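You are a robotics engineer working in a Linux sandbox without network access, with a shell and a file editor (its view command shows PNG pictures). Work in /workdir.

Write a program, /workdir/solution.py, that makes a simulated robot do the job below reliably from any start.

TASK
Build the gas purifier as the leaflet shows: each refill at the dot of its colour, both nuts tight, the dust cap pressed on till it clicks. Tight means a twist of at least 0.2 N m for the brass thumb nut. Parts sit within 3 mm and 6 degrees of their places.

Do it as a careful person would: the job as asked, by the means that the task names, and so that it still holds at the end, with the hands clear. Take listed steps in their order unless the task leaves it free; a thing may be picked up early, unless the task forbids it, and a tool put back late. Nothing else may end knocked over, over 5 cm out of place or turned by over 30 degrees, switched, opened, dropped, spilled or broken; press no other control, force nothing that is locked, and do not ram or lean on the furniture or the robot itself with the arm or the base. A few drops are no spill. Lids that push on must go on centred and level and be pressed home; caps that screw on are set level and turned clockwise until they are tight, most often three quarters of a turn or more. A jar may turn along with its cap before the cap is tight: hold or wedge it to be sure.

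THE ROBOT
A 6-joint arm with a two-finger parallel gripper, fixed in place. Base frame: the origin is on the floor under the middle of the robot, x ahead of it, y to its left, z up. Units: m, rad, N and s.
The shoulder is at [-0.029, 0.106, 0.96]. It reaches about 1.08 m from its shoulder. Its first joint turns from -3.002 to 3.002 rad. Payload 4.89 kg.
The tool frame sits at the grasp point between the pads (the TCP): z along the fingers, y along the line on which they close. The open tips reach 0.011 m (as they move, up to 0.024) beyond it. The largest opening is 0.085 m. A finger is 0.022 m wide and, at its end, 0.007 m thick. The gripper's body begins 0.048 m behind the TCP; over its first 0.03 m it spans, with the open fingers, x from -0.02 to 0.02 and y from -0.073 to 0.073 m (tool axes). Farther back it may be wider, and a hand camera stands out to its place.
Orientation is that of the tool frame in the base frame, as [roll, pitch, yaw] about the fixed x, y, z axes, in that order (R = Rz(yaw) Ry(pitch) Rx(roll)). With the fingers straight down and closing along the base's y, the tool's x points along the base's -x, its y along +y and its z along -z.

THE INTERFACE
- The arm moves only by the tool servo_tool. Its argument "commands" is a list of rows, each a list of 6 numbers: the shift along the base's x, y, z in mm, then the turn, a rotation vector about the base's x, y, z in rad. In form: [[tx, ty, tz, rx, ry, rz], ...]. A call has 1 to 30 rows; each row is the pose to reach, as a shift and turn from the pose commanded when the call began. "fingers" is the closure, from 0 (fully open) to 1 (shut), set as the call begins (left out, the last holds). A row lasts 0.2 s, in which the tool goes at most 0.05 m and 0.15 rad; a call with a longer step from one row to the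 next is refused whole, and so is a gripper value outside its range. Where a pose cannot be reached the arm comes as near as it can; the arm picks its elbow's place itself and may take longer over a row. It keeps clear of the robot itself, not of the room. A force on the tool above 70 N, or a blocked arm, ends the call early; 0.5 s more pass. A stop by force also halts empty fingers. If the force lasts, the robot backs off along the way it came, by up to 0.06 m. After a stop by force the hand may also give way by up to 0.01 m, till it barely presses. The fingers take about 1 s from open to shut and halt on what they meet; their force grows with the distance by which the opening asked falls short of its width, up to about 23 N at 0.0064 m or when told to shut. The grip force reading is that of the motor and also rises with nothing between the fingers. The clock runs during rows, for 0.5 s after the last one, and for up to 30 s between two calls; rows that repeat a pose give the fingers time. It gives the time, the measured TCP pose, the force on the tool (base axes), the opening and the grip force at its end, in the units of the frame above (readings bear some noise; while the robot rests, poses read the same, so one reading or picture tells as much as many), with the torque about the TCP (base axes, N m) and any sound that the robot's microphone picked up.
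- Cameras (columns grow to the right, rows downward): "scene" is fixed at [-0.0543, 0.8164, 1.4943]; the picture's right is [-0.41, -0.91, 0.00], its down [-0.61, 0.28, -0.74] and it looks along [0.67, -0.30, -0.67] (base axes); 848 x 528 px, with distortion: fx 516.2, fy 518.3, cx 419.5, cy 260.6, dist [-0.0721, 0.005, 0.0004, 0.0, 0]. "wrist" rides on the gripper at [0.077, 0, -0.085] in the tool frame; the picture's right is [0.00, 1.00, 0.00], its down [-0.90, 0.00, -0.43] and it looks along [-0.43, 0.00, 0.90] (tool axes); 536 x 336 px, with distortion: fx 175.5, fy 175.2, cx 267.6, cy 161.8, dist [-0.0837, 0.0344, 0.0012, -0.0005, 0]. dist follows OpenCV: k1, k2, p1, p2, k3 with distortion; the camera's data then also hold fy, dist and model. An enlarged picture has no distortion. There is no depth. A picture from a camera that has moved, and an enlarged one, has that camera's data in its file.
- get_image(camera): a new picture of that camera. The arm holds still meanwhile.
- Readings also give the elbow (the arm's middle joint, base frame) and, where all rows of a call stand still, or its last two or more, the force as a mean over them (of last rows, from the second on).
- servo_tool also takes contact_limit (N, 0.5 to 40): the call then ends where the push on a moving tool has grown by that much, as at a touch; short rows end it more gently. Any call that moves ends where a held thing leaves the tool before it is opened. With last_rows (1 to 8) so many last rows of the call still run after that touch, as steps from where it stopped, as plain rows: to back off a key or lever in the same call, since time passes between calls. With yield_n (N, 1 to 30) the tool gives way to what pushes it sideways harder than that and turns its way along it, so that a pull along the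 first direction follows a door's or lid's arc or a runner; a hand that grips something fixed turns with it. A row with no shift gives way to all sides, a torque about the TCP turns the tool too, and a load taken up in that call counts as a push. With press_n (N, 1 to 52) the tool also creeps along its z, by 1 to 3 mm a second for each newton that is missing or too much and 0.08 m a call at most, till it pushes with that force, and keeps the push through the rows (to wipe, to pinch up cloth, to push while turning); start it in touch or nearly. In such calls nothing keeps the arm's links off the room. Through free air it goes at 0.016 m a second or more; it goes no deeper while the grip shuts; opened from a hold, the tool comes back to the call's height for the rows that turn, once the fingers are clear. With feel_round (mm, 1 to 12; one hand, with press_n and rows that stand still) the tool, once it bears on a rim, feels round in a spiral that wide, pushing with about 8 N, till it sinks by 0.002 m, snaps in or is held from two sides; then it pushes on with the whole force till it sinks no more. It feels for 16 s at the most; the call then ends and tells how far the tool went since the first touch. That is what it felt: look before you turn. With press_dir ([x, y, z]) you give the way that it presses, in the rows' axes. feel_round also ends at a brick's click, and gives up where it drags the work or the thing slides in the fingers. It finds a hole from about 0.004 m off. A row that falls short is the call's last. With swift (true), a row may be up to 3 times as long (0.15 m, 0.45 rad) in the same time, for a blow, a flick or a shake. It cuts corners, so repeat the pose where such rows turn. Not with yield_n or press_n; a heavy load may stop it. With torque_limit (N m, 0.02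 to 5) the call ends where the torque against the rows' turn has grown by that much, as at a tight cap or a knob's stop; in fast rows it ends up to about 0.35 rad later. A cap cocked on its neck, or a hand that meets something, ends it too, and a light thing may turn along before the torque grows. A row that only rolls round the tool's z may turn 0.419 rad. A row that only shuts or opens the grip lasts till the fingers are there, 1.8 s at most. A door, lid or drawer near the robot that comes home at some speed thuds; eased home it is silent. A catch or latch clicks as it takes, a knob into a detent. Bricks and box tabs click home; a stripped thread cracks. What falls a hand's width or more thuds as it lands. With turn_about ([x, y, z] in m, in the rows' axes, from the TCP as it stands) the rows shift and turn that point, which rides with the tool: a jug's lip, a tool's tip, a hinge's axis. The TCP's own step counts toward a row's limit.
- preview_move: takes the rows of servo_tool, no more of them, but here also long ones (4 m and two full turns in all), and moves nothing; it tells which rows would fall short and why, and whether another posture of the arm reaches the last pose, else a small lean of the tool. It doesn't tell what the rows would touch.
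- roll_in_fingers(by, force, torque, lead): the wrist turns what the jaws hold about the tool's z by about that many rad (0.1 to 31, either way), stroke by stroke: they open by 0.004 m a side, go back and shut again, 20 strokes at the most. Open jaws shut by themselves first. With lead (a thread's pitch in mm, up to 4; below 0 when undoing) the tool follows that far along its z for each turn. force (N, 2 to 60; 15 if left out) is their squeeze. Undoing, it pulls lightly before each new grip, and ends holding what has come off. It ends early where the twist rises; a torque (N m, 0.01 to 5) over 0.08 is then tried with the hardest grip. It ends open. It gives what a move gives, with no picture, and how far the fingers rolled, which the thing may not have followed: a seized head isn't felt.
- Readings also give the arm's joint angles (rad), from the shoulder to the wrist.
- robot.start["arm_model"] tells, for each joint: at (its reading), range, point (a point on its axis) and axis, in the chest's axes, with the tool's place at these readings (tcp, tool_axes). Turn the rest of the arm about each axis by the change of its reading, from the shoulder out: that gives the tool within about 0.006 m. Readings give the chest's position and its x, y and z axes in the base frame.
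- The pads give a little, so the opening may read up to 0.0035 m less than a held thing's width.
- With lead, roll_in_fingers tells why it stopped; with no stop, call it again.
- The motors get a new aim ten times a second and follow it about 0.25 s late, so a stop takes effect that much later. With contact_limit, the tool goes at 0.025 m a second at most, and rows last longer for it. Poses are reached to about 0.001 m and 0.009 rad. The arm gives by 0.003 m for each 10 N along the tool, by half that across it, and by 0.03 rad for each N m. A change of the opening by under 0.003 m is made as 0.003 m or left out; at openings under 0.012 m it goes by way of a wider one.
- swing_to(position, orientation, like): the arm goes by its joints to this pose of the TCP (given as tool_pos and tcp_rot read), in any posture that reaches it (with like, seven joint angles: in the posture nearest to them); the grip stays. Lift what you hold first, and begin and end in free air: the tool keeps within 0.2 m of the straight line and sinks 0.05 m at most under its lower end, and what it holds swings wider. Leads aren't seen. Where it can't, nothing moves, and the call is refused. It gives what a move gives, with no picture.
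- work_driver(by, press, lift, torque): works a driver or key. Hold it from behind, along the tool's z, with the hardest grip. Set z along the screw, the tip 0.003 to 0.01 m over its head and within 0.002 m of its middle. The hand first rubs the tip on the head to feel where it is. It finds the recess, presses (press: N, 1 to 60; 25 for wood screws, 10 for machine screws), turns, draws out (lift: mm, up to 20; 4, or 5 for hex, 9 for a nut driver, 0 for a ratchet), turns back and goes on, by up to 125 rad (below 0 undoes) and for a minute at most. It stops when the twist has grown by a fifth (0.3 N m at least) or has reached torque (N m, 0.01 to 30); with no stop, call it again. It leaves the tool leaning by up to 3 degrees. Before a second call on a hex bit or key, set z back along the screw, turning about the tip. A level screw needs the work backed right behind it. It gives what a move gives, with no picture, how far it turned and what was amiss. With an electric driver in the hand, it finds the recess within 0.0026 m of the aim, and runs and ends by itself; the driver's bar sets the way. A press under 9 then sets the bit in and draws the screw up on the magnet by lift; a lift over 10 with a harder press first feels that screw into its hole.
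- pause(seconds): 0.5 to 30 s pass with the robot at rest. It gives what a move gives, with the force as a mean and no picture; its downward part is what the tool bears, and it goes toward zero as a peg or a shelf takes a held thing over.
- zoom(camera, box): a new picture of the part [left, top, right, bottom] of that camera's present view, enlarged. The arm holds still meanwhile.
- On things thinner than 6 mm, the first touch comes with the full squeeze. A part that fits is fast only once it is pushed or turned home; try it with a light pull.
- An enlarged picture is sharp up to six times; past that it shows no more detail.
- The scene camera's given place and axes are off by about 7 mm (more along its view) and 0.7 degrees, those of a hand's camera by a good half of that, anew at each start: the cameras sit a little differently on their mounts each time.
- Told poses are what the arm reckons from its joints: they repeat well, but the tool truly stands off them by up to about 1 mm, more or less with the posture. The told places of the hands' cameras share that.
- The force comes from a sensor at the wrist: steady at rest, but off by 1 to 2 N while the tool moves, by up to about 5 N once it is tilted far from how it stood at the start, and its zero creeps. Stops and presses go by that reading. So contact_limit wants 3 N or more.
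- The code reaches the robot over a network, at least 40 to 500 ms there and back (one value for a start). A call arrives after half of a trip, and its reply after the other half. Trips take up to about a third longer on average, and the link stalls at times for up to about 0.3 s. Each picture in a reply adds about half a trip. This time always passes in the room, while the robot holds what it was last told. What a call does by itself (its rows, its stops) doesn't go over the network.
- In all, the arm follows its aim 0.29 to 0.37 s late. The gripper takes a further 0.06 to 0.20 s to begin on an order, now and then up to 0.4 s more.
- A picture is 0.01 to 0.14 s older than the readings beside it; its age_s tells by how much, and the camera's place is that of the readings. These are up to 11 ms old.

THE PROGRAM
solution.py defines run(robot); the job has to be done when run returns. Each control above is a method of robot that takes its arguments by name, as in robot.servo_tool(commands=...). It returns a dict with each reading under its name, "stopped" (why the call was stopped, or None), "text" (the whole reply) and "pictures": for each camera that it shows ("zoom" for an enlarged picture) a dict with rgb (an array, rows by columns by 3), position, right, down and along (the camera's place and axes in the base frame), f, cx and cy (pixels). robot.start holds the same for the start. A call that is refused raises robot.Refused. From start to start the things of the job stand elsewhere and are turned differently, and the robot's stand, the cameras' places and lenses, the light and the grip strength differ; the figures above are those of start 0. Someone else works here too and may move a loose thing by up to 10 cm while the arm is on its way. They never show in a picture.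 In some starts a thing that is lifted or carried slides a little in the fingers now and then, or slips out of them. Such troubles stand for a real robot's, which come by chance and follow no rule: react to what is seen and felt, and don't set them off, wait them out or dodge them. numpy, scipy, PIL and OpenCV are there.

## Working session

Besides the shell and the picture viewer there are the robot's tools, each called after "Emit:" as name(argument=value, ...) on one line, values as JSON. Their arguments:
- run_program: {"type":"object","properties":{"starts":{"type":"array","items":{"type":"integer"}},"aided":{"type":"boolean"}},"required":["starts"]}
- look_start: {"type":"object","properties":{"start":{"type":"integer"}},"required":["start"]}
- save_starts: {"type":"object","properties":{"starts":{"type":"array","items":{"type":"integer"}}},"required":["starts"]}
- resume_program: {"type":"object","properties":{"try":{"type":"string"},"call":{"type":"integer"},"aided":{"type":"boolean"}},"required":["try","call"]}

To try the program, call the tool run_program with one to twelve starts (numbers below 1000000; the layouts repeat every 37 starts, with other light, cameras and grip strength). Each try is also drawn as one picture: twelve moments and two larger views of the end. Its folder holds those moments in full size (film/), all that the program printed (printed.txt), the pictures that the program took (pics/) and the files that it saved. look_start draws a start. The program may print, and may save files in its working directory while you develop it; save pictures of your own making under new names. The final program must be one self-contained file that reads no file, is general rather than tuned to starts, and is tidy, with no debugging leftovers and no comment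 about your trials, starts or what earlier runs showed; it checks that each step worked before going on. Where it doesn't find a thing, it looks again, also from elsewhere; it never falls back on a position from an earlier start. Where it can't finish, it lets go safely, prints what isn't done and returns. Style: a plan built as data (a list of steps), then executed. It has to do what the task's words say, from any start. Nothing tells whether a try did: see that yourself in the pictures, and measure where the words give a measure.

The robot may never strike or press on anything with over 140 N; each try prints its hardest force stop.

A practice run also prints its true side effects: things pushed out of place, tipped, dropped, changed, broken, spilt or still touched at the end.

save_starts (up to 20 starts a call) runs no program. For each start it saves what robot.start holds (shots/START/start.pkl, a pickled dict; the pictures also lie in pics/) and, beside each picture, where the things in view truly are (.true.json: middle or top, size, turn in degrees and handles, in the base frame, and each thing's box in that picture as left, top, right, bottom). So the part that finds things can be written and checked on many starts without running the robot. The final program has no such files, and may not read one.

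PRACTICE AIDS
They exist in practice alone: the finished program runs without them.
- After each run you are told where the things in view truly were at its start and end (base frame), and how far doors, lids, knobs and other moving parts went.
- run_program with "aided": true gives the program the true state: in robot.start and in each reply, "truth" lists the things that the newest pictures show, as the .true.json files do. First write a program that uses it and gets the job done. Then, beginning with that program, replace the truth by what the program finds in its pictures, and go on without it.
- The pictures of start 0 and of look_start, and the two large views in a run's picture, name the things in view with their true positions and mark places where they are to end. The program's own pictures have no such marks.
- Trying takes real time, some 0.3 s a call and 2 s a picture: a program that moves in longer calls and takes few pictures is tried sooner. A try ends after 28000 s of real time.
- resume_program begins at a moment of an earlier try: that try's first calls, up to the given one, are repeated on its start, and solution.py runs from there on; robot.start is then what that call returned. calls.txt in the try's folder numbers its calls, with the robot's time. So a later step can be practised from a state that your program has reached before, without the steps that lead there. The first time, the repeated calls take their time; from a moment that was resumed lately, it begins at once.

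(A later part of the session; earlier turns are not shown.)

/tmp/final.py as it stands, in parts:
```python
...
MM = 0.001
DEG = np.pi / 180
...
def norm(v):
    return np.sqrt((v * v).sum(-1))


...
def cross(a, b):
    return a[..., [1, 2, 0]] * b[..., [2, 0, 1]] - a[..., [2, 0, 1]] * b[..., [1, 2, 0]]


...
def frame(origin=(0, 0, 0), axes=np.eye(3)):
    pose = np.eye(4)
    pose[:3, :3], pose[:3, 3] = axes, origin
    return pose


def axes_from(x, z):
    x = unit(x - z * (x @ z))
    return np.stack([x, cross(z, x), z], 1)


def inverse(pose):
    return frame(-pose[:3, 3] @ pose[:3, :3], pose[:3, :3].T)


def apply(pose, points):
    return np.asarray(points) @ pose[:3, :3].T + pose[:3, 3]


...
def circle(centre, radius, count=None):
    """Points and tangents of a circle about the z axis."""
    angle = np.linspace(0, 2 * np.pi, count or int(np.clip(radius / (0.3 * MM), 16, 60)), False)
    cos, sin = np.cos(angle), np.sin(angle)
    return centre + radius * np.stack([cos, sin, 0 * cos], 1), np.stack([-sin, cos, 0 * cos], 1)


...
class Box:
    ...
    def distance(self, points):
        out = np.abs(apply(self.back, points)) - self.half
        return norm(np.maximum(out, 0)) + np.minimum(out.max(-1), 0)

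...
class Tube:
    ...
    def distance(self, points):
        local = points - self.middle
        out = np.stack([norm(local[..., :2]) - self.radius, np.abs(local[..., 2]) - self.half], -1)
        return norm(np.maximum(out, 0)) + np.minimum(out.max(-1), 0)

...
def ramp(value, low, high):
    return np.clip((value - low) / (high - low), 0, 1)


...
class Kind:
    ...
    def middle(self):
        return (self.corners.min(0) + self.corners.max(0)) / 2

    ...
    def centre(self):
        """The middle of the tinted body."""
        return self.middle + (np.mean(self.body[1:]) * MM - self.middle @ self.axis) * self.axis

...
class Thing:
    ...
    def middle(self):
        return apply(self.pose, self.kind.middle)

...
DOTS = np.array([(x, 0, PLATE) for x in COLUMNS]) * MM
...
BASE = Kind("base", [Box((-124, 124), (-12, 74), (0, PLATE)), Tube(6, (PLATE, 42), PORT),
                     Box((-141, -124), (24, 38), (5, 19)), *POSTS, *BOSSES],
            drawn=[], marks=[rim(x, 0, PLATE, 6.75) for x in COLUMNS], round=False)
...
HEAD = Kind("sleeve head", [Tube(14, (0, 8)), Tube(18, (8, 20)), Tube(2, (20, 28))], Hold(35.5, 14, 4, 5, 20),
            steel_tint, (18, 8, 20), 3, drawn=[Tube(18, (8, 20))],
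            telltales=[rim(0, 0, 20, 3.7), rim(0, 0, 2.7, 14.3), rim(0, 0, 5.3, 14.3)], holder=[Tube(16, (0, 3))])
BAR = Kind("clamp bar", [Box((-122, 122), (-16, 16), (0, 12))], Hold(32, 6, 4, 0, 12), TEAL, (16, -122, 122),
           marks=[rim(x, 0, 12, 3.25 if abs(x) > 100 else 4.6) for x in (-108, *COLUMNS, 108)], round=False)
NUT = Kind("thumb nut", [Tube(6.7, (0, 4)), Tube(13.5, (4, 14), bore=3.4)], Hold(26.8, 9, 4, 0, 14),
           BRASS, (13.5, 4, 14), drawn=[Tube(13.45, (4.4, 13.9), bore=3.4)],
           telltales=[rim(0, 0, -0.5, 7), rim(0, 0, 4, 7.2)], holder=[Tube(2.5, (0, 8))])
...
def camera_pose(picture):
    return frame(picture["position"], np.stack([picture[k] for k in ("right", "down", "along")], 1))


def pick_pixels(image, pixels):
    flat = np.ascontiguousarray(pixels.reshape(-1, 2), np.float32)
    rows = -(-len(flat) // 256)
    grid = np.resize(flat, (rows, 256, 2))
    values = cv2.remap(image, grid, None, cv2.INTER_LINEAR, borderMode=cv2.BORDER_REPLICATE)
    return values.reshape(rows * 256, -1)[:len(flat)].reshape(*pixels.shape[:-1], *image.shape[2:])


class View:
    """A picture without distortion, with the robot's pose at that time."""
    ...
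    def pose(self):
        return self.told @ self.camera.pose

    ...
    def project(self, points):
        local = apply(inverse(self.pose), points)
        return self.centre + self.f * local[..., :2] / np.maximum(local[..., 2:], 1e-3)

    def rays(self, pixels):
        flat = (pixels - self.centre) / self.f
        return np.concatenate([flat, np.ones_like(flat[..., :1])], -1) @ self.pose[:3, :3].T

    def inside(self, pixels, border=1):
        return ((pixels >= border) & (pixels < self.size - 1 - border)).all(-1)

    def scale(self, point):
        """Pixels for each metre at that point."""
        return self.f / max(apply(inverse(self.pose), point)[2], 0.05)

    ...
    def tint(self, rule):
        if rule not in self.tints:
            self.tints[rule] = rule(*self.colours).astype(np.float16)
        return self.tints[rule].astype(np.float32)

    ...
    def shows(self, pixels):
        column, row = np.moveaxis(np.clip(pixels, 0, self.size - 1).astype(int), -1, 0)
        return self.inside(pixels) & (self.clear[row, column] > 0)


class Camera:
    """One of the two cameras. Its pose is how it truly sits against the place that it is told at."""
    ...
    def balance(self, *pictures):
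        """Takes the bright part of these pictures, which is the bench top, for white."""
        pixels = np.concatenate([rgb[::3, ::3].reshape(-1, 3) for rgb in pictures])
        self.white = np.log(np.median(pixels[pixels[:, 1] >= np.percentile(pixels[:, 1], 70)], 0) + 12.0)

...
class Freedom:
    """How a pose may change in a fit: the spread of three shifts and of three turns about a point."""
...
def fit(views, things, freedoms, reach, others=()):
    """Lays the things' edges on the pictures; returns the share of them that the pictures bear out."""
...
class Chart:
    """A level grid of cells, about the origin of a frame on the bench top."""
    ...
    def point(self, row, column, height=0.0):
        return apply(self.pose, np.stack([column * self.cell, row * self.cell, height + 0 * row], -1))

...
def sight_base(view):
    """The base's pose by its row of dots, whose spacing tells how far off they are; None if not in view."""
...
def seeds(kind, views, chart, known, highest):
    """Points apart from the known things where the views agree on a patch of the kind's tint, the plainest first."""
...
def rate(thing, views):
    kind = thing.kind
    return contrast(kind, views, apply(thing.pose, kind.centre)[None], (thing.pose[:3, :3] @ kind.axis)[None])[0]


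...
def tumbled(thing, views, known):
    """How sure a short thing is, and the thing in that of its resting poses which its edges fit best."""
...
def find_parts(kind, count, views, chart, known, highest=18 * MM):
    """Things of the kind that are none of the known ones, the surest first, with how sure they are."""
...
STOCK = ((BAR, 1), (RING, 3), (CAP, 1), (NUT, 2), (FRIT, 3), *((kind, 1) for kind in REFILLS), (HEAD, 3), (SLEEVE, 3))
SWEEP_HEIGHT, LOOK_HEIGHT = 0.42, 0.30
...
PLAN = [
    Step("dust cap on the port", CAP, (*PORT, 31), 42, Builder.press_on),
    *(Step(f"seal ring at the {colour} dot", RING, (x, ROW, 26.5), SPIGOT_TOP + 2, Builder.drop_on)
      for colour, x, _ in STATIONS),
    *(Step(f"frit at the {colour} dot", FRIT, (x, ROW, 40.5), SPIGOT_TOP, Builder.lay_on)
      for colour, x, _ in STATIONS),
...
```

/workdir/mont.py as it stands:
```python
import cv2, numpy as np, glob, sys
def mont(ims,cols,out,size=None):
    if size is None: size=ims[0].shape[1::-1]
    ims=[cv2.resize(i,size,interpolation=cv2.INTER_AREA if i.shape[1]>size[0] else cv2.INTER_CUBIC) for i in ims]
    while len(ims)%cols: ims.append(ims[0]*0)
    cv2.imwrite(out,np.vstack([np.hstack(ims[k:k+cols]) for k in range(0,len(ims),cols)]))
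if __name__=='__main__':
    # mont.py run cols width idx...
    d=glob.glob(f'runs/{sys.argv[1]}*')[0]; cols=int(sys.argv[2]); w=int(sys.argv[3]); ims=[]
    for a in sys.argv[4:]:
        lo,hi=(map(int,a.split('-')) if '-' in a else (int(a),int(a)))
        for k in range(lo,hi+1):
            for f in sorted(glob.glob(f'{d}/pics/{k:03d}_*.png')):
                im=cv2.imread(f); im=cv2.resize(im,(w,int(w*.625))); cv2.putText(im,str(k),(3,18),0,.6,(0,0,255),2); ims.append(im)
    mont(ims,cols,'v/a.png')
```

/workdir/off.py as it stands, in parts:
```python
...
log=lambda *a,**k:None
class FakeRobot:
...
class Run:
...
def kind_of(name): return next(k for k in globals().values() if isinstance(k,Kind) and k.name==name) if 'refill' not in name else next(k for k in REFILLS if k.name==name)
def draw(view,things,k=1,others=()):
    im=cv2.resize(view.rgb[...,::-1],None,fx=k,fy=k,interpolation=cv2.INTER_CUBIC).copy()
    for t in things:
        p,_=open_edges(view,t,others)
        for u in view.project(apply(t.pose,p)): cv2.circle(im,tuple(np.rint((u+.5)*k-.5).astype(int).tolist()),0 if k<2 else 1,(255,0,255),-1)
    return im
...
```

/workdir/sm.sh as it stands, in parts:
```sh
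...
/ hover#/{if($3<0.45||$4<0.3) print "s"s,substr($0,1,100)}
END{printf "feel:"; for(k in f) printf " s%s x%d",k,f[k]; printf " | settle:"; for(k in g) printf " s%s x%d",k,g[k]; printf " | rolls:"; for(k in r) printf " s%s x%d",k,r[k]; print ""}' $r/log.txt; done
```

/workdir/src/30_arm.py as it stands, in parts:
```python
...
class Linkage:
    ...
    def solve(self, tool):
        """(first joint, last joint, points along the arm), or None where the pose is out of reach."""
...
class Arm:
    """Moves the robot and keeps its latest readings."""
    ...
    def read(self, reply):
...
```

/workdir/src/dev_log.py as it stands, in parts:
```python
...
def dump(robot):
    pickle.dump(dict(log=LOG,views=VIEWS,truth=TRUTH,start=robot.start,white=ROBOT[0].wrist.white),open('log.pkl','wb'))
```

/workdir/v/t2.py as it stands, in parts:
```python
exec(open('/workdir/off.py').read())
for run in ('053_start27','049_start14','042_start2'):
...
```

```bash
cd /workdir; cat off.py; ls runs/055_start104/pics | wc -l; ls runs/055_start104/pics | tail -4; cat runs/055_start104/pics/$(ls runs/055_start104/pics | grep json | tail -3 | head -1)
```

```text
import glob,pickle,sys,time,json
for f in sorted(glob.glob('/workdir/src/[1-8]*.py')): exec(compile(open(f).read(),f,'exec'))
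from mont import mont
log=lambda *a,**k:None
class FakeRobot:
    def __init__(s,start): s.start=start
class Run:
    def __init__(s,d):
        d=glob.glob(f'/workdir/runs/{d}')[0] if not d.startswith('/') else d
        s.d=d; s.n=int(d.split('start')[1]); s.D=D=pickle.load(open(d+'/log.pkl','rb')); s.arm=Arm(FakeRobot(D['start']))
        s.C={k:Camera(s.arm,k) for k in ('wrist','scene')}; s.W=s.C['wrist']; s.files=sorted(glob.glob(d+'/pics/*_zoom.png'),key=lambda f:int(f.split('/')[-1].split('_')[0])); s.log=D['log']; s.cache={}; s.files=s.files[len(s.files)-len(D['views']):]
        for e in s.log:
            if e['tag']=='cal': s.W.pose=e['cam']; s.base=Thing(BASE,e['things'][0][1])
        first=[e for e in s.log if e['tag']=='first']
        if first: s.W.balance(s.view(first[0]['view']).rgb)
        if 'white' in D: s.W.white=D['white']
    def view(s,k):
        if k not in s.cache:
            e=s.D['views'][k]; s.cache[k]=View(s.C[e['name']],dict(e,rgb=cv2.imread(s.files[k])[...,::-1].copy()),e['tool'],e['opening'])
        return s.cache[k]
    def views(s,*tags): return [s.view(e['view']) for e in s.log if e['tag'] in tags]
    @property
    def truth(s):
        J=json.load(open(glob.glob(f'/workdir/shots/{s.n%37}/**/*scene.true.json',recursive=True)[0])); return J if isinstance(J,list) else J['things']
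    @property
    def zone(s):
        c=s.base.middle; c[2]=s.base.pose[2,3]; out=unit((c-s.arm.linkage.root)*[1,1,0]); return frame(c,axes_from(np.cross(out,Z),Z))
def kind_of(name): return next(k for k in globals().values() if isinstance(k,Kind) and k.name==name) if 'refill' not in name else next(k for k in REFILLS if k.name==name)
def draw(view,things,k=1,others=()):
    im=cv2.resize(view.rgb[...,::-1],None,fx=k,fy=k,interpolation=cv2.INTER_CUBIC).copy()
    for t in things:
        p,_=open_edges(view,t,others)
        for u in view.project(apply(t.pose,p)): cv2.circle(im,tuple(np.rint((u+.5)*k-.5).astype(int).tolist()),0 if k<2 else 1,(255,0,255),-1)
    return im
class Old(Run):
    def __init__(s,d):
        s.d=d; s.n=int(d.split('start')[1]); D=pickle.load(open(d+'/log.pkl','rb')); s.arm=Arm(FakeRobot(pickle.load(open(f'shots/{s.n}/start.pkl','rb'))))
        s.C={k:Camera(s.arm,k) for k in ('wrist','scene')}; s.W=s.C['wrist']; s.files=sorted(glob.glob(d+'/pics/*_zoom.png')); s.cache={}
        s.D=dict(views=D['log']); s.log=[dict(tag={'survey':'near'}.get(e['tag'],e['tag']),view=k) for k,e in enumerate(D['log'])]
        s.W.pose,_,bp=pickle.load(open('v/cal.pkl','rb'))[d.replace('/workdir/','')]; s.base=Thing(BASE,shifted(bp,-.001*Z)); s.W.balance(*[v.rgb for v in s.views('near')])
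OLD=sorted(glob.glob('runs/00[78]_*'),key=lambda d:int(d.split('start')[1]))
def runs(*pats):
    for p in pats:
        for d in (OLD if p=='old' else sorted(glob.glob('/workdir/runs/'+p))):
            R=Old(d) if '/007_' in d or '/008_' in d else Run(d)
            R.W.balance(*[v.rgb for v in R.views('near','far')]); yield R
def patch(view,things,size=.12,px=240,others=()):
    c=view.project(things[0].middle); k=px/(size*view.scale(things[0].middle)); A=np.array([[k,0,px/2-k*c[0]],[0,k,px/2-k*c[1]]])
    im=cv2.warpAffine(view.rgb[...,::-1],A,(px,px),flags=cv2.INTER_CUBIC)
    for t in things:
        p,_=open_edges(view,t,others)
        for u in view.project(apply(t.pose,p)): cv2.circle(im,tuple(np.rint((u-c)*k+px/2).astype(int).tolist()),0,(255,0,255),-1)
    return im
def load_ck(run,k):
    import base64
    g=globals(); 
    if 'restore' not in g:
        g.setdefault('log',lambda *a,**k:None); exec(open('/workdir/src/dev_ckpt.py').read(),g)
    f=glob.glob(f'/workdir/runs/{run}/ck{k:02d}_*')[0]
    class R0: Refused=Exception
    return restore(R0(),base64.b64encode(open(f,'rb').read()))[0]
1074
997_zoom.json
997_zoom.png
999_zoom.json
999_zoom.png
{"position": [0.3223, 0.7725, 1.0506], "right": [-0.9469, 0.3214, 0.0011], "down": [0.2365, 0.6946, 0.6794], "along": [0.2176, 0.6436, -0.7337], "f": 1019.5, "cx": 286.1, "cy": 359.8, "age_s": 0.033}
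```

View /workdir/runs/055_start104/film.png

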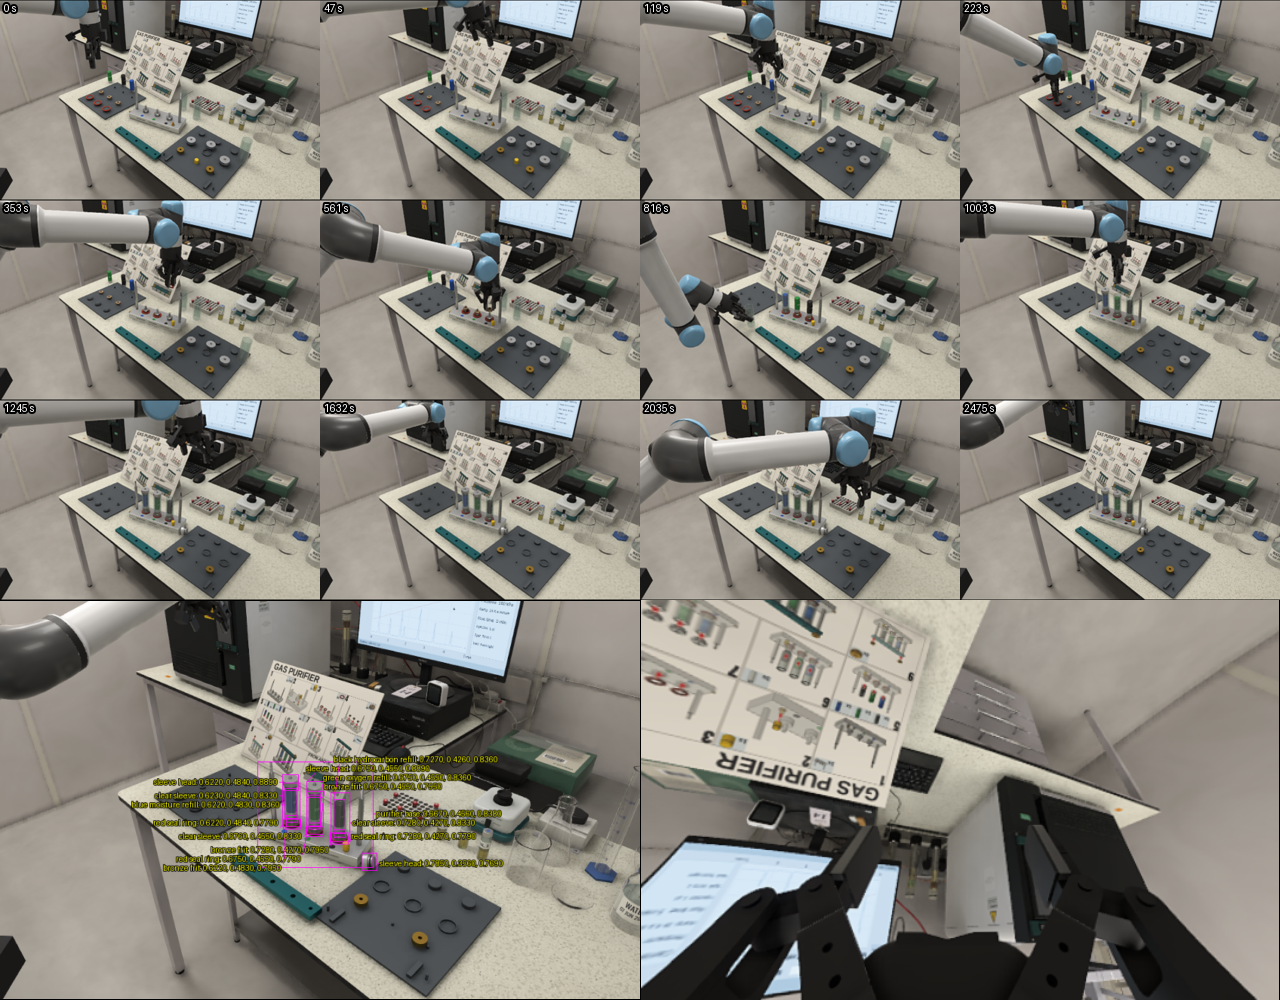

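```bash
cd /workdir; cat >> off.py <<'E'
class Bare:
    """a tidy try: views rebuilt from pics"""
    def __init__(s,d,opening=85*MM):
        s.d=d=glob.glob(f'/workdir/runs/{d}')[0]; s.n=int(d.split('start')[1])
        st=pickle.load(open(f'/workdir/shots/{s.n}/start.pkl','rb')); s.arm=Arm(FakeRobot(st)); s.W=Camera(s.arm,'wrist'); s.start=st
        s.files=sorted(glob.glob(d+'/pics/*_zoom.png'),key=lambda f:int(f.split('/')[-1].split('_')[0])); s.calls=[int(f.split('/')[-1].split('_')[0]) for f in s.files]
        s.J=[json.load(open(f[:-3]+'json')) for f in s.files]; s.cache={}; s.opening=opening
    def view(s,k):
        if k not in s.cache:
            e=s.J[k]; s.cache[k]=View(s.W,dict(e,rgb=cv2.imread(s.files[k])[...,::-1].copy()),camera_pose(e)@inverse(s.W.mount),s.opening)
        return s.cache[k]
    def sweeps(s):
        z=[abs(e['position'][2]-.75-SWEEP_HEIGHT)<.02 and e['f']<400 for e in s.J]
        out=[];k=0
        while k<len(z):
            if all(z[k:k+5]) and sum(z[k:k+14])>=12 and k+14<=len(z): out.append(k); k+=14
            else: k+=1
        return out
E
grep -n -E 'servo_tool' runs/055_start104/calls.txt | awk '$2>1040 && $2<1120' | head -30; ls shots/104 2>/dev/null
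```

```text
619:619 1041.1 s servo_tool
620:620 1042.6 s servo_tool
621:621 1044.3 s servo_tool
622:622 1048.1 s servo_tool
623:623 1049.4 s servo_tool
625:625 1051.8 s servo_tool
627:627 1054.2 s servo_tool
629:629 1056.5 s servo_tool
631:631 1059.0 s servo_tool
633:633 1061.0 s servo_tool
635:635 1063.0 s servo_tool
637:637 1064.9 s servo_tool
639:639 1066.9 s servo_tool
641:641 1068.9 s servo_tool
643:643 1070.8 s servo_tool
645:645 1072.8 s servo_tool
647:647 1074.8 s servo_tool
649:649 1076.7 s servo_tool
651:651 1088.5 s servo_tool
653:653 1090.7 s servo_tool
655:655 1093.0 s servo_tool
657:657 1105.0 s servo_tool
659:659 1107.2 s servo_tool
661:661 1109.4 s servo_tool
663:663 1113.5 s servo_tool
664:664 1116.9 s servo_tool
666:666 1119.2 s servo_tool
```

Emit:
save_starts(starts=[104])

```text
shots/104: start.pkl, pics/000_scene.true.json, pics/000_wrist.true.json
```

```bash
cd /workdir; cat > v/t.py <<'E'
exec(open('/workdir/off.py').read())
R=Bare('055_start104'); S=R.sweeps(); print([(k,R.calls[k]) for k in S])
p=np.array([.785,.356,.769]); ims=[]
k0=[k for k in S if R.calls[k]>620][0]
for k in range(k0,k0+14):
    v=R.view(k); c=v.project(p)
    if v.inside(c,10):
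        kk=320/(.16*v.scale(p)); A=np.array([[kk,0,160-kk*c[0]],[0,kk,160-kk*c[1]]])
        im=cv2.warpAffine(v.rgb[...,::-1],A,(320,320),flags=cv2.INTER_CUBIC); cv2.putText(im,str(k-k0),(3,18),0,.6,(0,0,255),2); ims.append(im)
mont(ims,6,'v/a.png')
E
timeout 300 python3 v/t.py
```

```text
[(7, 20), (89, 327), (194, 677), (214, 720), (240, 776), (284, 868), (300, 904), (329, 964), (372, 1055), (392, 1097), (408, 1132), (451, 1221), (467, 1256), (493, 1311)]
```

View /workdir/v/a.png

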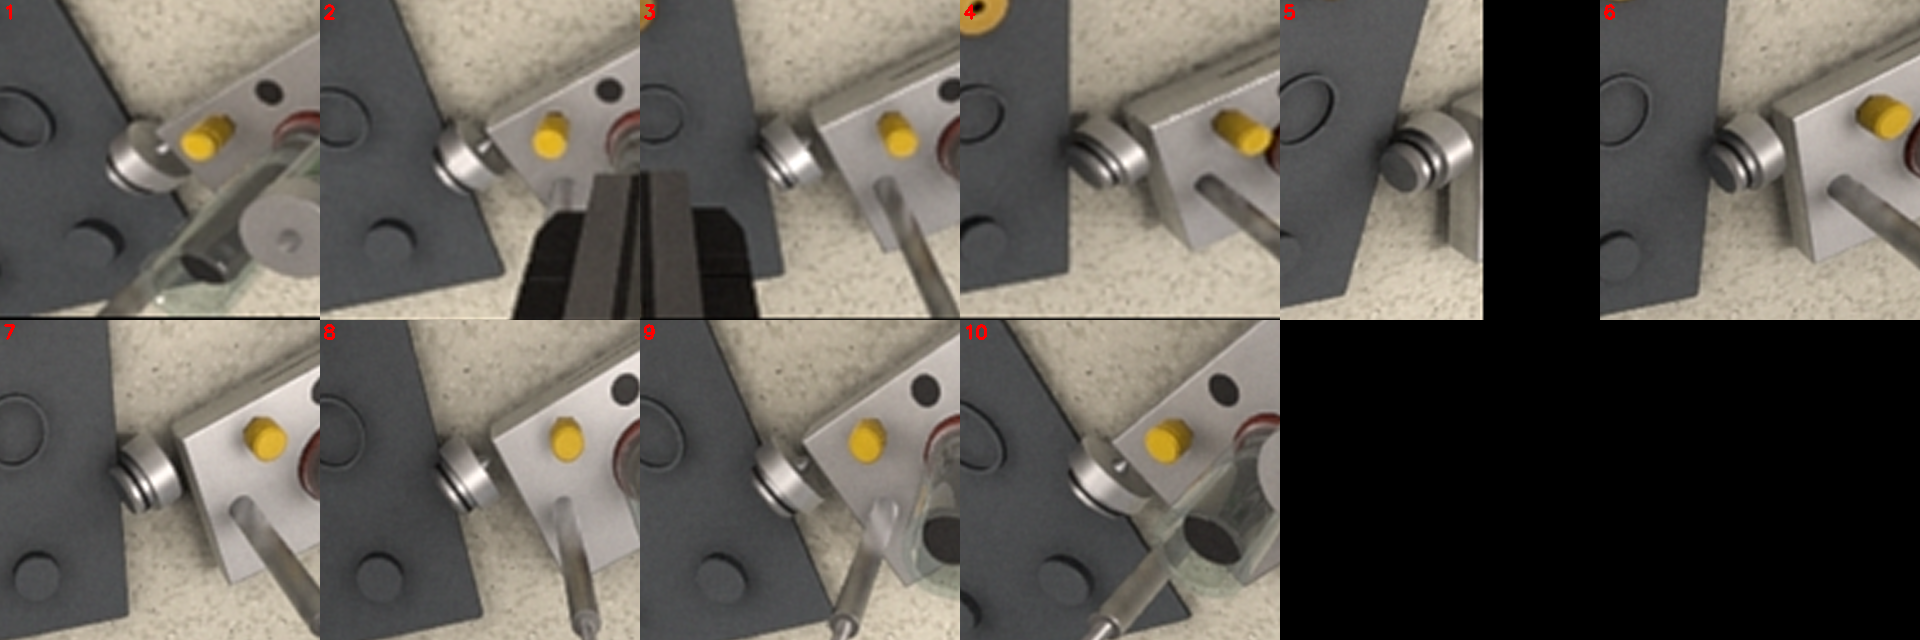

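```bash
cd /workdir; cat > v/nov.py <<'E'
def silhouette(view, solids):
    """1 on the pixels that these solids cover; each is given by its corners."""
    mask = np.zeros(view.rgb.shape[:2], np.uint8)
    for corners in solids:
        corners = corners[apply(inverse(view.pose), corners)[:, 2] > 5 * MM]
        if len(corners) > 2:
            cv2.fillConvexPoly(mask, cv2.convexHull(np.clip(view.project(corners), -9999, 9999).astype(np.int32)), 1)
    return cv2.dilate(mask, np.ones((9, 9), np.uint8))

def novelty(view, former, parts):
    pixels = np.stack(np.meshgrid(*map(np.arange, view.size)), -1)
    there = former.project(view.eye + SWEEP_HEIGHT * view.rays(pixels))
    step = cv2.GaussianBlur(view.logs - pick_pixels(former.logs, there), (0, 0), 1.5)
    red, green, blue = cv2.split(step - np.median(step, (0, 1)).astype(np.float32))
    size = np.sqrt(green ** 2 + 16 * ((red - green) ** 2 + (blue - green) ** 2))
    return (ramp(size, 0.1, 0.3) * former.shows(there) * (1 - silhouette(view, [part.corners for part in parts]))).astype(np.float32)

def seeds2(kind, views, chart, known, highest, image_of):
    radius = kind.body[0] * MM
    heights = np.arange(min(radius, kind.centre[2]), kind.centre[2] + highest, 12 * MM)
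    maps = []
    for height in heights:
        agreed = chart.agreed(views, image_of, height)
        width = (radius if kind.round else 3 * radius) / chart.cell
        maps.append(cv2.GaussianBlur(agreed, (0, 0), 0.7 * width) - cv2.GaussianBlur(agreed, (0, 0), 1.6 * width))
    best, level = np.max(maps, 0), np.argmax(maps, 0)
    rows, columns = np.nonzero((best == ndimage.maximum_filter(best, int(2 * width) + 1)) & (best > 0.02))
    order = np.argsort(-best[rows, columns])
    return [(seed,s) for seed,s in zip(chart.point(rows, columns, heights[level[rows, columns]])[order],best[rows,columns][order])
            if all(thing.kind.distance(apply(inverse(thing.pose), seed)) > 3 * MM for thing in known)],best
E
cat > v/t.py <<'E'
exec(open('/workdir/off.py').read()); exec(open('/workdir/v/nov.py').read())
import re
ims=[]
for d in sorted(glob.glob('runs/04[79]_*')+glob.glob('runs/05[123]_*'))[int(sys.argv[1])::2]:
    try: R=Run('/workdir/'+d)
    except Exception as e: continue
    L=R.log; starts=[i for i,e in enumerate(L) if e['tag']=='near' and (i==0 or L[i-1]['tag']!='near')]
    if len(starts)<2: continue
    text=open(d+'/log.txt').read()
    ref=[R.view(e['view']) for e in L[starts[0]:starts[0]+14]]
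    old=[Thing(kind_of(n),p) for n,p in L[starts[0]+14]['all']]
    top=old[[t.kind for t in old].index(BASE)].pose[2,3]-MM
    for i in starts[1:]:
        vs=[R.view(e['view']) for e in L[i:i+14]]
        if max(norm(a.eye-b.eye) for a,b in zip(vs,ref))>.01: print(d,'moved'); continue
        nxt=[e for e in L[i+14:] if e['tag']=='seek']
        if not nxt: continue
        n,p=nxt[0]['things'][0]; T=Thing(kind_of(n),p)
        now=[Thing(kind_of(n),p) for n,p in nxt[0]['all']]
        now=[t for t in now if not (t.kind is T.kind and norm(t.middle-T.middle)<.02)]
        fresh=min(norm(t.middle-T.middle) for t in old if t.kind is T.kind)>.01
        t0=time.time()
        N={v:novelty(v,f,[t for t in old+now if t.kind is not BASE]) for v,f in zip(vs,ref)}
        c=R.base.middle; c[2]=top; zone=frame(c,axes_from(cross(c-R.arm.linkage.root,Z),Z)); chart=Chart(zone,(.62,.33))
        S,best=seeds2(T.kind,vs,chart,now,36*MM,N.get)
        C=apply(T.pose,T.kind.centre)
        print(d[5:],T.kind.name,'fresh' if fresh else 'old','tilt',round(np.arccos(np.clip(T.pose[2,2],-1,1))/DEG),'%.1fs'%(time.time()-t0),[(round(float(s),2),round(norm((q-C)[:2])/MM),round((q-C)[2]/MM)) for q,s in S[:5]],flush=True)
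        im=cv2.cvtColor(np.clip(chart.agreed(vs,N.get,.012)*255,0,255).astype(np.uint8),cv2.COLOR_GRAY2BGR); q=apply(inverse(chart.pose),C)/chart.cell
        cv2.circle(im,(int(q[0]),int(q[1])),14,(0,0,255),1); cv2.putText(im,d[5:]+' '+T.kind.name,(3,18),0,.5,(0,255,255),1); ims.append(im)
mont(ims,4,'v/n%s.png'%sys.argv[1])
E
(timeout 550 python3 v/t.py 0 > /tmp/o0 2>&1 &  timeout 550 python3 v/t.py 1 > /tmp/o1 2>&1; wait); cat /tmp/o0 /tmp/o1
```

```text
047_start14 seal ring old tilt 0 1.4s [(0.03, 708, -15)]
047_start14 seal ring fresh tilt 19 1.3s [(0.47, 2, -6), (0.04, 589, 30), (0.04, 565, 18)]
047_start14 seal ring fresh tilt 18 1.3s [(0.48, 2, -5), (0.03, 589, 31)]
047_start14 sleeve head old tilt 0 1.2s [(0.12, 597, -9), (0.06, 472, -9), (0.06, 103, 15), (0.05, 287, 3), (0.03, 811, 3)]
047_start14 sleeve head old tilt 0 1.1s [(0.12, 597, -9), (0.06, 469, -9), (0.06, 105, 15), (0.03, 287, 3), (0.03, 832, 3)]
047_start14 sleeve head old tilt 0 1.7s [(0.12, 597, -9), (0.06, 472, -9), (0.06, 103, 15), (0.03, 286, 3), (0.02, 844, 15)]
047_start14 sleeve head old tilt 0 1.2s [(0.11, 597, -9), (0.06, 472, -9), (0.06, 103, 15), (0.02, 287, 3)]
047_start14 sleeve head old tilt 0 1.7s [(0.12, 597, -9), (0.06, 472, -9), (0.06, 105, 15), (0.02, 264, -9)]
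047_start14 sleeve head old tilt 0 1.8s [(0.12, 597, -9), (0.06, 103, 15), (0.06, 472, -9), (0.04, 844, 15), (0.02, 290, 3)]
052_start20 sleeve old tilt 0 1.4s [(0.07, 503, -33), (0.03, 430, -33)]
052_start20 sleeve head old tilt 0 1.0s [(0.07, 409, -9), (0.03, 337, -9)]
052_start20 sleeve head old tilt 0 1.0s [(0.07, 500, -10), (0.03, 425, -10), (0.02, 20, -10)]
052_start20 thumb nut fresh tilt 0 1.0s [(0.38, 7, 3), (0.15, 106, 15), (0.1, 197, 15), (0.08, 222, -9), (0.07, 438, 3)]
047_start22 frit old tilt 0 1.5s [(0.02, 720, 11)]
047_start22 sleeve head fresh tilt 0 1.4s [(0.44, 1, 3), (0.08, 565, 3), (0.03, 97, 3), (0.03, 500, -9)]
047_start22 thumb nut old tilt 7 1.6s [(0.11, 708, 3), (0.08, 234, -9), (0.08, 300, -9), (0.06, 464, 15), (0.05, 89, 15)]
049_start11 frit old tilt 0 1.2s [(0.02, 616, 11), (0.02, 576, 11)]
051_start9 thumb nut fresh tilt 180 1.5s [(0.47, 2, -4), (0.14, 230, 20), (0.12, 620, 8), (0.08, 110, -4), (0.06, 70, -4)]
052_start21 thumb nut fresh tilt 0 1.6s [(0.53, 1, 4), (0.15, 217, 28), (0.13, 123, 16), (0.13, 603, -8), (0.13, 125, -8)]
053_start25 frit fresh tilt 47 1.5s [(0.27, 6, -16), (0.06, 624, -16), (0.02, 969, 8)]
053_start25 frit old tilt 0 1.3s [(0.05, 655, -14), (0.03, 977, 10), (0.02, 944, -2)]
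053_start25 blue refill old tilt 74 1.7s [(0.05, 590, -10), (0.04, 809, 2)]
053_start25 black refill fresh tilt 0 2.0s [(0.12, 121, -38), (0.08, 41, -38), (0.06, 86, -38), (0.06, 125, -14), (0.05, 639, -38)]
053_start25 sleeve head fresh tilt 2 1.3s [(0.44, 2, -1), (0.09, 482, -1), (0.08, 385, -1), (0.04, 433, -1), (0.04, 175, -1)]
```

View /workdir/v/n0.png

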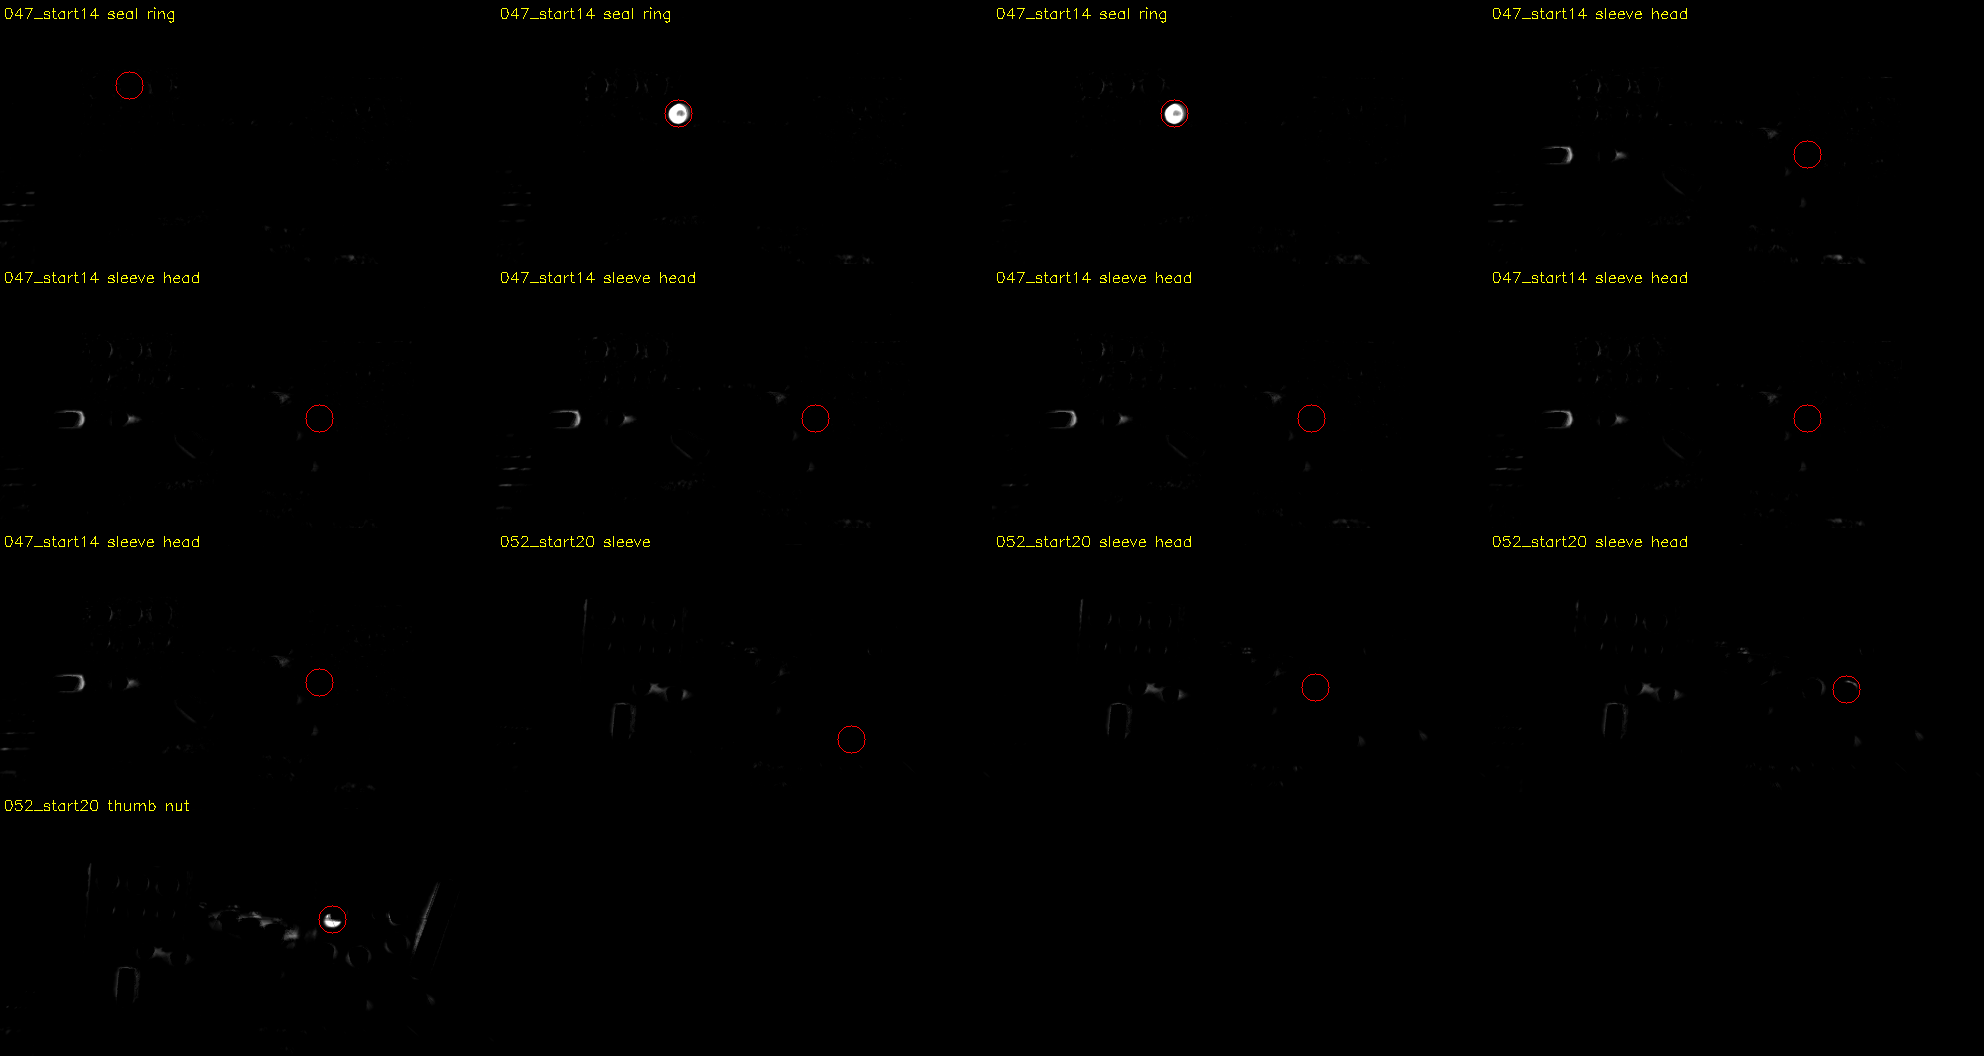

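```bash
cd /workdir; cat > v/b104.py <<'E'
exec(open('/workdir/off.py').read()); exec(open('/workdir/v/nov.py').read())
R=Bare('055_start104'); W=R.W
cal=[R.view(k) for k in range(2,7)]; W.balance(R.view(1).rgb)
base=Thing(BASE,sight_base(R.view(1)),True)
seen=[(v,v.project(apply(p,DOTS[:2]))) for v,p in zip(cal,map(sight_base,cal)) if p is not None]
fr=lambda:[Freedom(W,(0.005,)*3+(0.01,)*3,np.zeros(3)),Freedom(base,(0.02,0.02,0.02,0,0,0.1),base.middle)]
solve(lambda: np.concatenate([(v.project(apply(base.pose,DOTS[:2]))-at).ravel() for v,at in seen]),fr(),np.zeros(10),lambda m:1/(1+(m/5)**2),6)
print('cal',fit(cal,[base],fr(),1.5*MM),base.middle)
ref=[R.view(k) for k in range(7,21)]; W.balance(*[v.rgb for v in ref]); R.cache={}; ref=[R.view(k) for k in range(7,21)]
top=base.pose[2,3]-MM; c=np.r_[base.middle[:2],top]; zone=frame(c,axes_from(cross(c-R.arm.linkage.root,Z),Z)); chart=Chart(zone,(.62,.33))
try: old=[Thing(kind_of(n),p) for n,p in pickle.load(open('/tmp/old104.pkl','rb'))]
except FileNotFoundError:
    old=[base]
    for kind,count in STOCK: old+=[t for _,t in find_parts(kind,count,ref,chart,old)[:count]]
    pickle.dump([(t.kind.name,t.pose) for t in old],open('/tmp/old104.pkl','wb'))
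built=[Thing(s.kind,base.pose@frame(np.array(s.seat)*MM),True) for s in PLAN[:15]]
now=[base]+built+[t for t in old if t.kind in (BAR,NUT)]
E
cat > v/t.py <<'E'
exec(open('/workdir/v/b104.py').read())
C=np.array([.785,.356,.769]); ims=[]
for k in R.sweeps()[1:]:
    vs=[R.view(j) for j in range(k,k+14)]
    if max(norm(a.eye-b.eye) for a,b in zip(vs,ref))>.01: continue
    N={v:novelty(v,f,[t for t in old+now if t.kind is not BASE]) for v,f in zip(vs,ref)}
    S,best=seeds2(HEAD,vs,chart,now,36*MM,N.get)
    print(k,[(round(float(s),2),np.round((q-C)/MM)) for q,s in S[:4]])
    ims.append(cv2.cvtColor(np.clip(chart.agreed(vs,N.get,.018)*255,0,255).astype(np.uint8),cv2.COLOR_GRAY2BGR))
    ims.append(cv2.cvtColor(np.clip(chart.agreed(vs,lambda v:v.tint(steel_tint),.018)*255,0,255).astype(np.uint8),cv2.COLOR_GRAY2BGR))
    print('   tint',[np.round((q-C)/MM) for q in seeds(HEAD,vs,chart,now,18*MM)[:8]])
    if len(ims)>3: break
near=[k for k in range(200,len(R.J)) if R.J[k]['f']>400 and R.view(k).inside(R.view(k).project(C),40)]
print(near,[R.J[k]['f'] for k in near])
mont(ims,4,'v/a.png')
E
timeout 550 python3 v/t.py
```

```text
cal 1.0 [0.66710565 0.45498334 0.83863902]
214 [(0.4, array([-0., -4.,  7.])), (0.13, array([-363.,  447.,   -5.])), (0.09, array([-272.,  384.,   -5.])), (0.04, array([-222.,  321.,   -5.]))]
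   tint [array([-375.,  613.,   -5.]), array([-418.,  649.,    7.]), array([-613.,  372.,   -5.]), array([-197.,  693.,    7.]), array([-553.,  442.,    7.]), array([-296.,  691.,    7.]), array([-425.,  563.,    7.]), array([ 99., 214.,   7.])]
300 [(0.4, array([-0., -4.,  7.])), (0.14, array([-363.,  447.,   -5.])), (0.09, array([-271.,  378.,    7.])), (0.04, array([-222.,  321.,   -5.]))]
   tint [array([-375.,  613.,   -5.]), array([-615.,  370.,   -5.]), array([-420.,  648.,    7.]), array([-198.,  689.,    7.]), array([123., 232.,   7.]), array([ 97., 213.,   7.]), array([-537.,  450.,    7.]), array([-558.,  432.,    7.])]
[208, 209, 210, 232, 266, 267, 268, 318, 356, 357, 358, 386, 387, 388, 435, 436, 437, 485, 519, 520, 521] [925.2, 1015.6, 923.6, 451.9, 852.3, 1021.4, 852.3, 451.2, 852.3, 1019.5, 864.9, 941.7, 1013.6, 941.7, 852.3, 1021.4, 866.2, 444.0, 866.2, 1019.5, 866.2]
```

View /workdir/v/a.png

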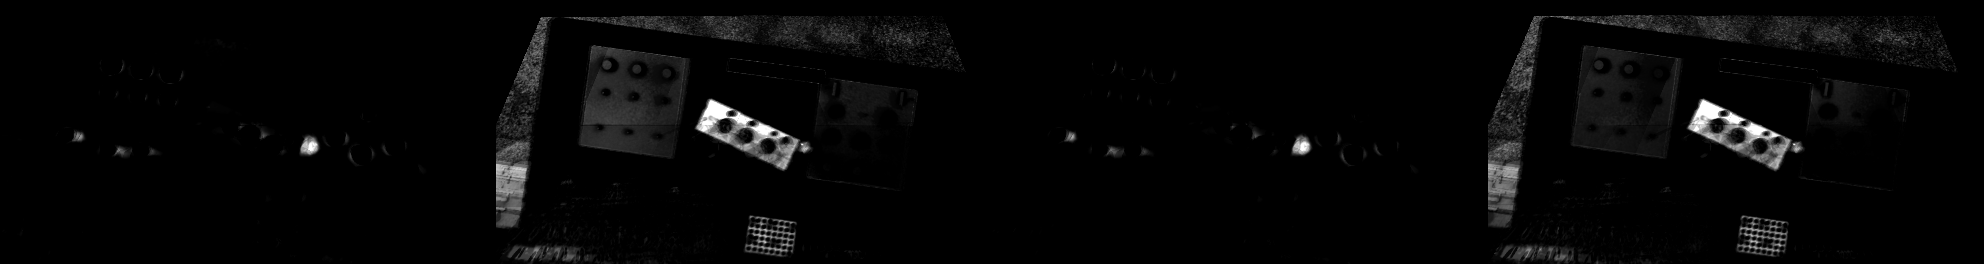

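```bash
cd /workdir; cat > v/t.py <<'E'
exec(open('/workdir/v/b104.py').read())
C=np.array([.785,.356,.769]); ims=[]
for ks in (208,266,386):
    vs=[R.view(k) for k in range(ks,ks+3)]
    for off in ((0,-4,7),(5,3,-5)):
        t0=time.time()
        s,T=tumbled(Thing(HEAD,frame(C+np.array(off)*MM-HEAD.centre)),vs,now)
        print(ks,off,round(s,2),np.round((T.middle-C)/MM,1),np.round(T.pose[:3,2],2),round(rate(T,vs),2),round(time.time()-t0,1),flush=True)
        if off[0]==0: ims+=[cv2.resize(draw(v,[T],1,now),(640,400)) for v in vs]
mont(ims,3,'v/a.png')
E
timeout 550 python3 v/t.py
```

```text
cal 1.0 [0.66710565 0.45498334 0.83863902]
208 (0, -4, 7) 0.51 [ 2.5 -2.2  0.8] [-0.78  0.44 -0.45] 0.55 6.5
208 (5, 3, -5) 0.61 [ 5.4  2.9 -3.3] [-0.81  0.46 -0.37] 0.36 5.3
266 (0, -4, 7) 0.44 [ 2.9 -2.8  2.1] [-0.76  0.44 -0.47] 0.58 4.8
266 (5, 3, -5) 0.51 [ 5.2  2.1 -4. ] [-0.84  0.36 -0.4 ] 0.47 5.4
386 (0, -4, 7) 0.47 [ 2.6 -2.3  0.5] [-0.78  0.44 -0.45] 0.55 6.0
386 (5, 3, -5) 0.66 [ 5.6  2.9 -4.2] [-0.82  0.45 -0.36] 0.38 4.5
```

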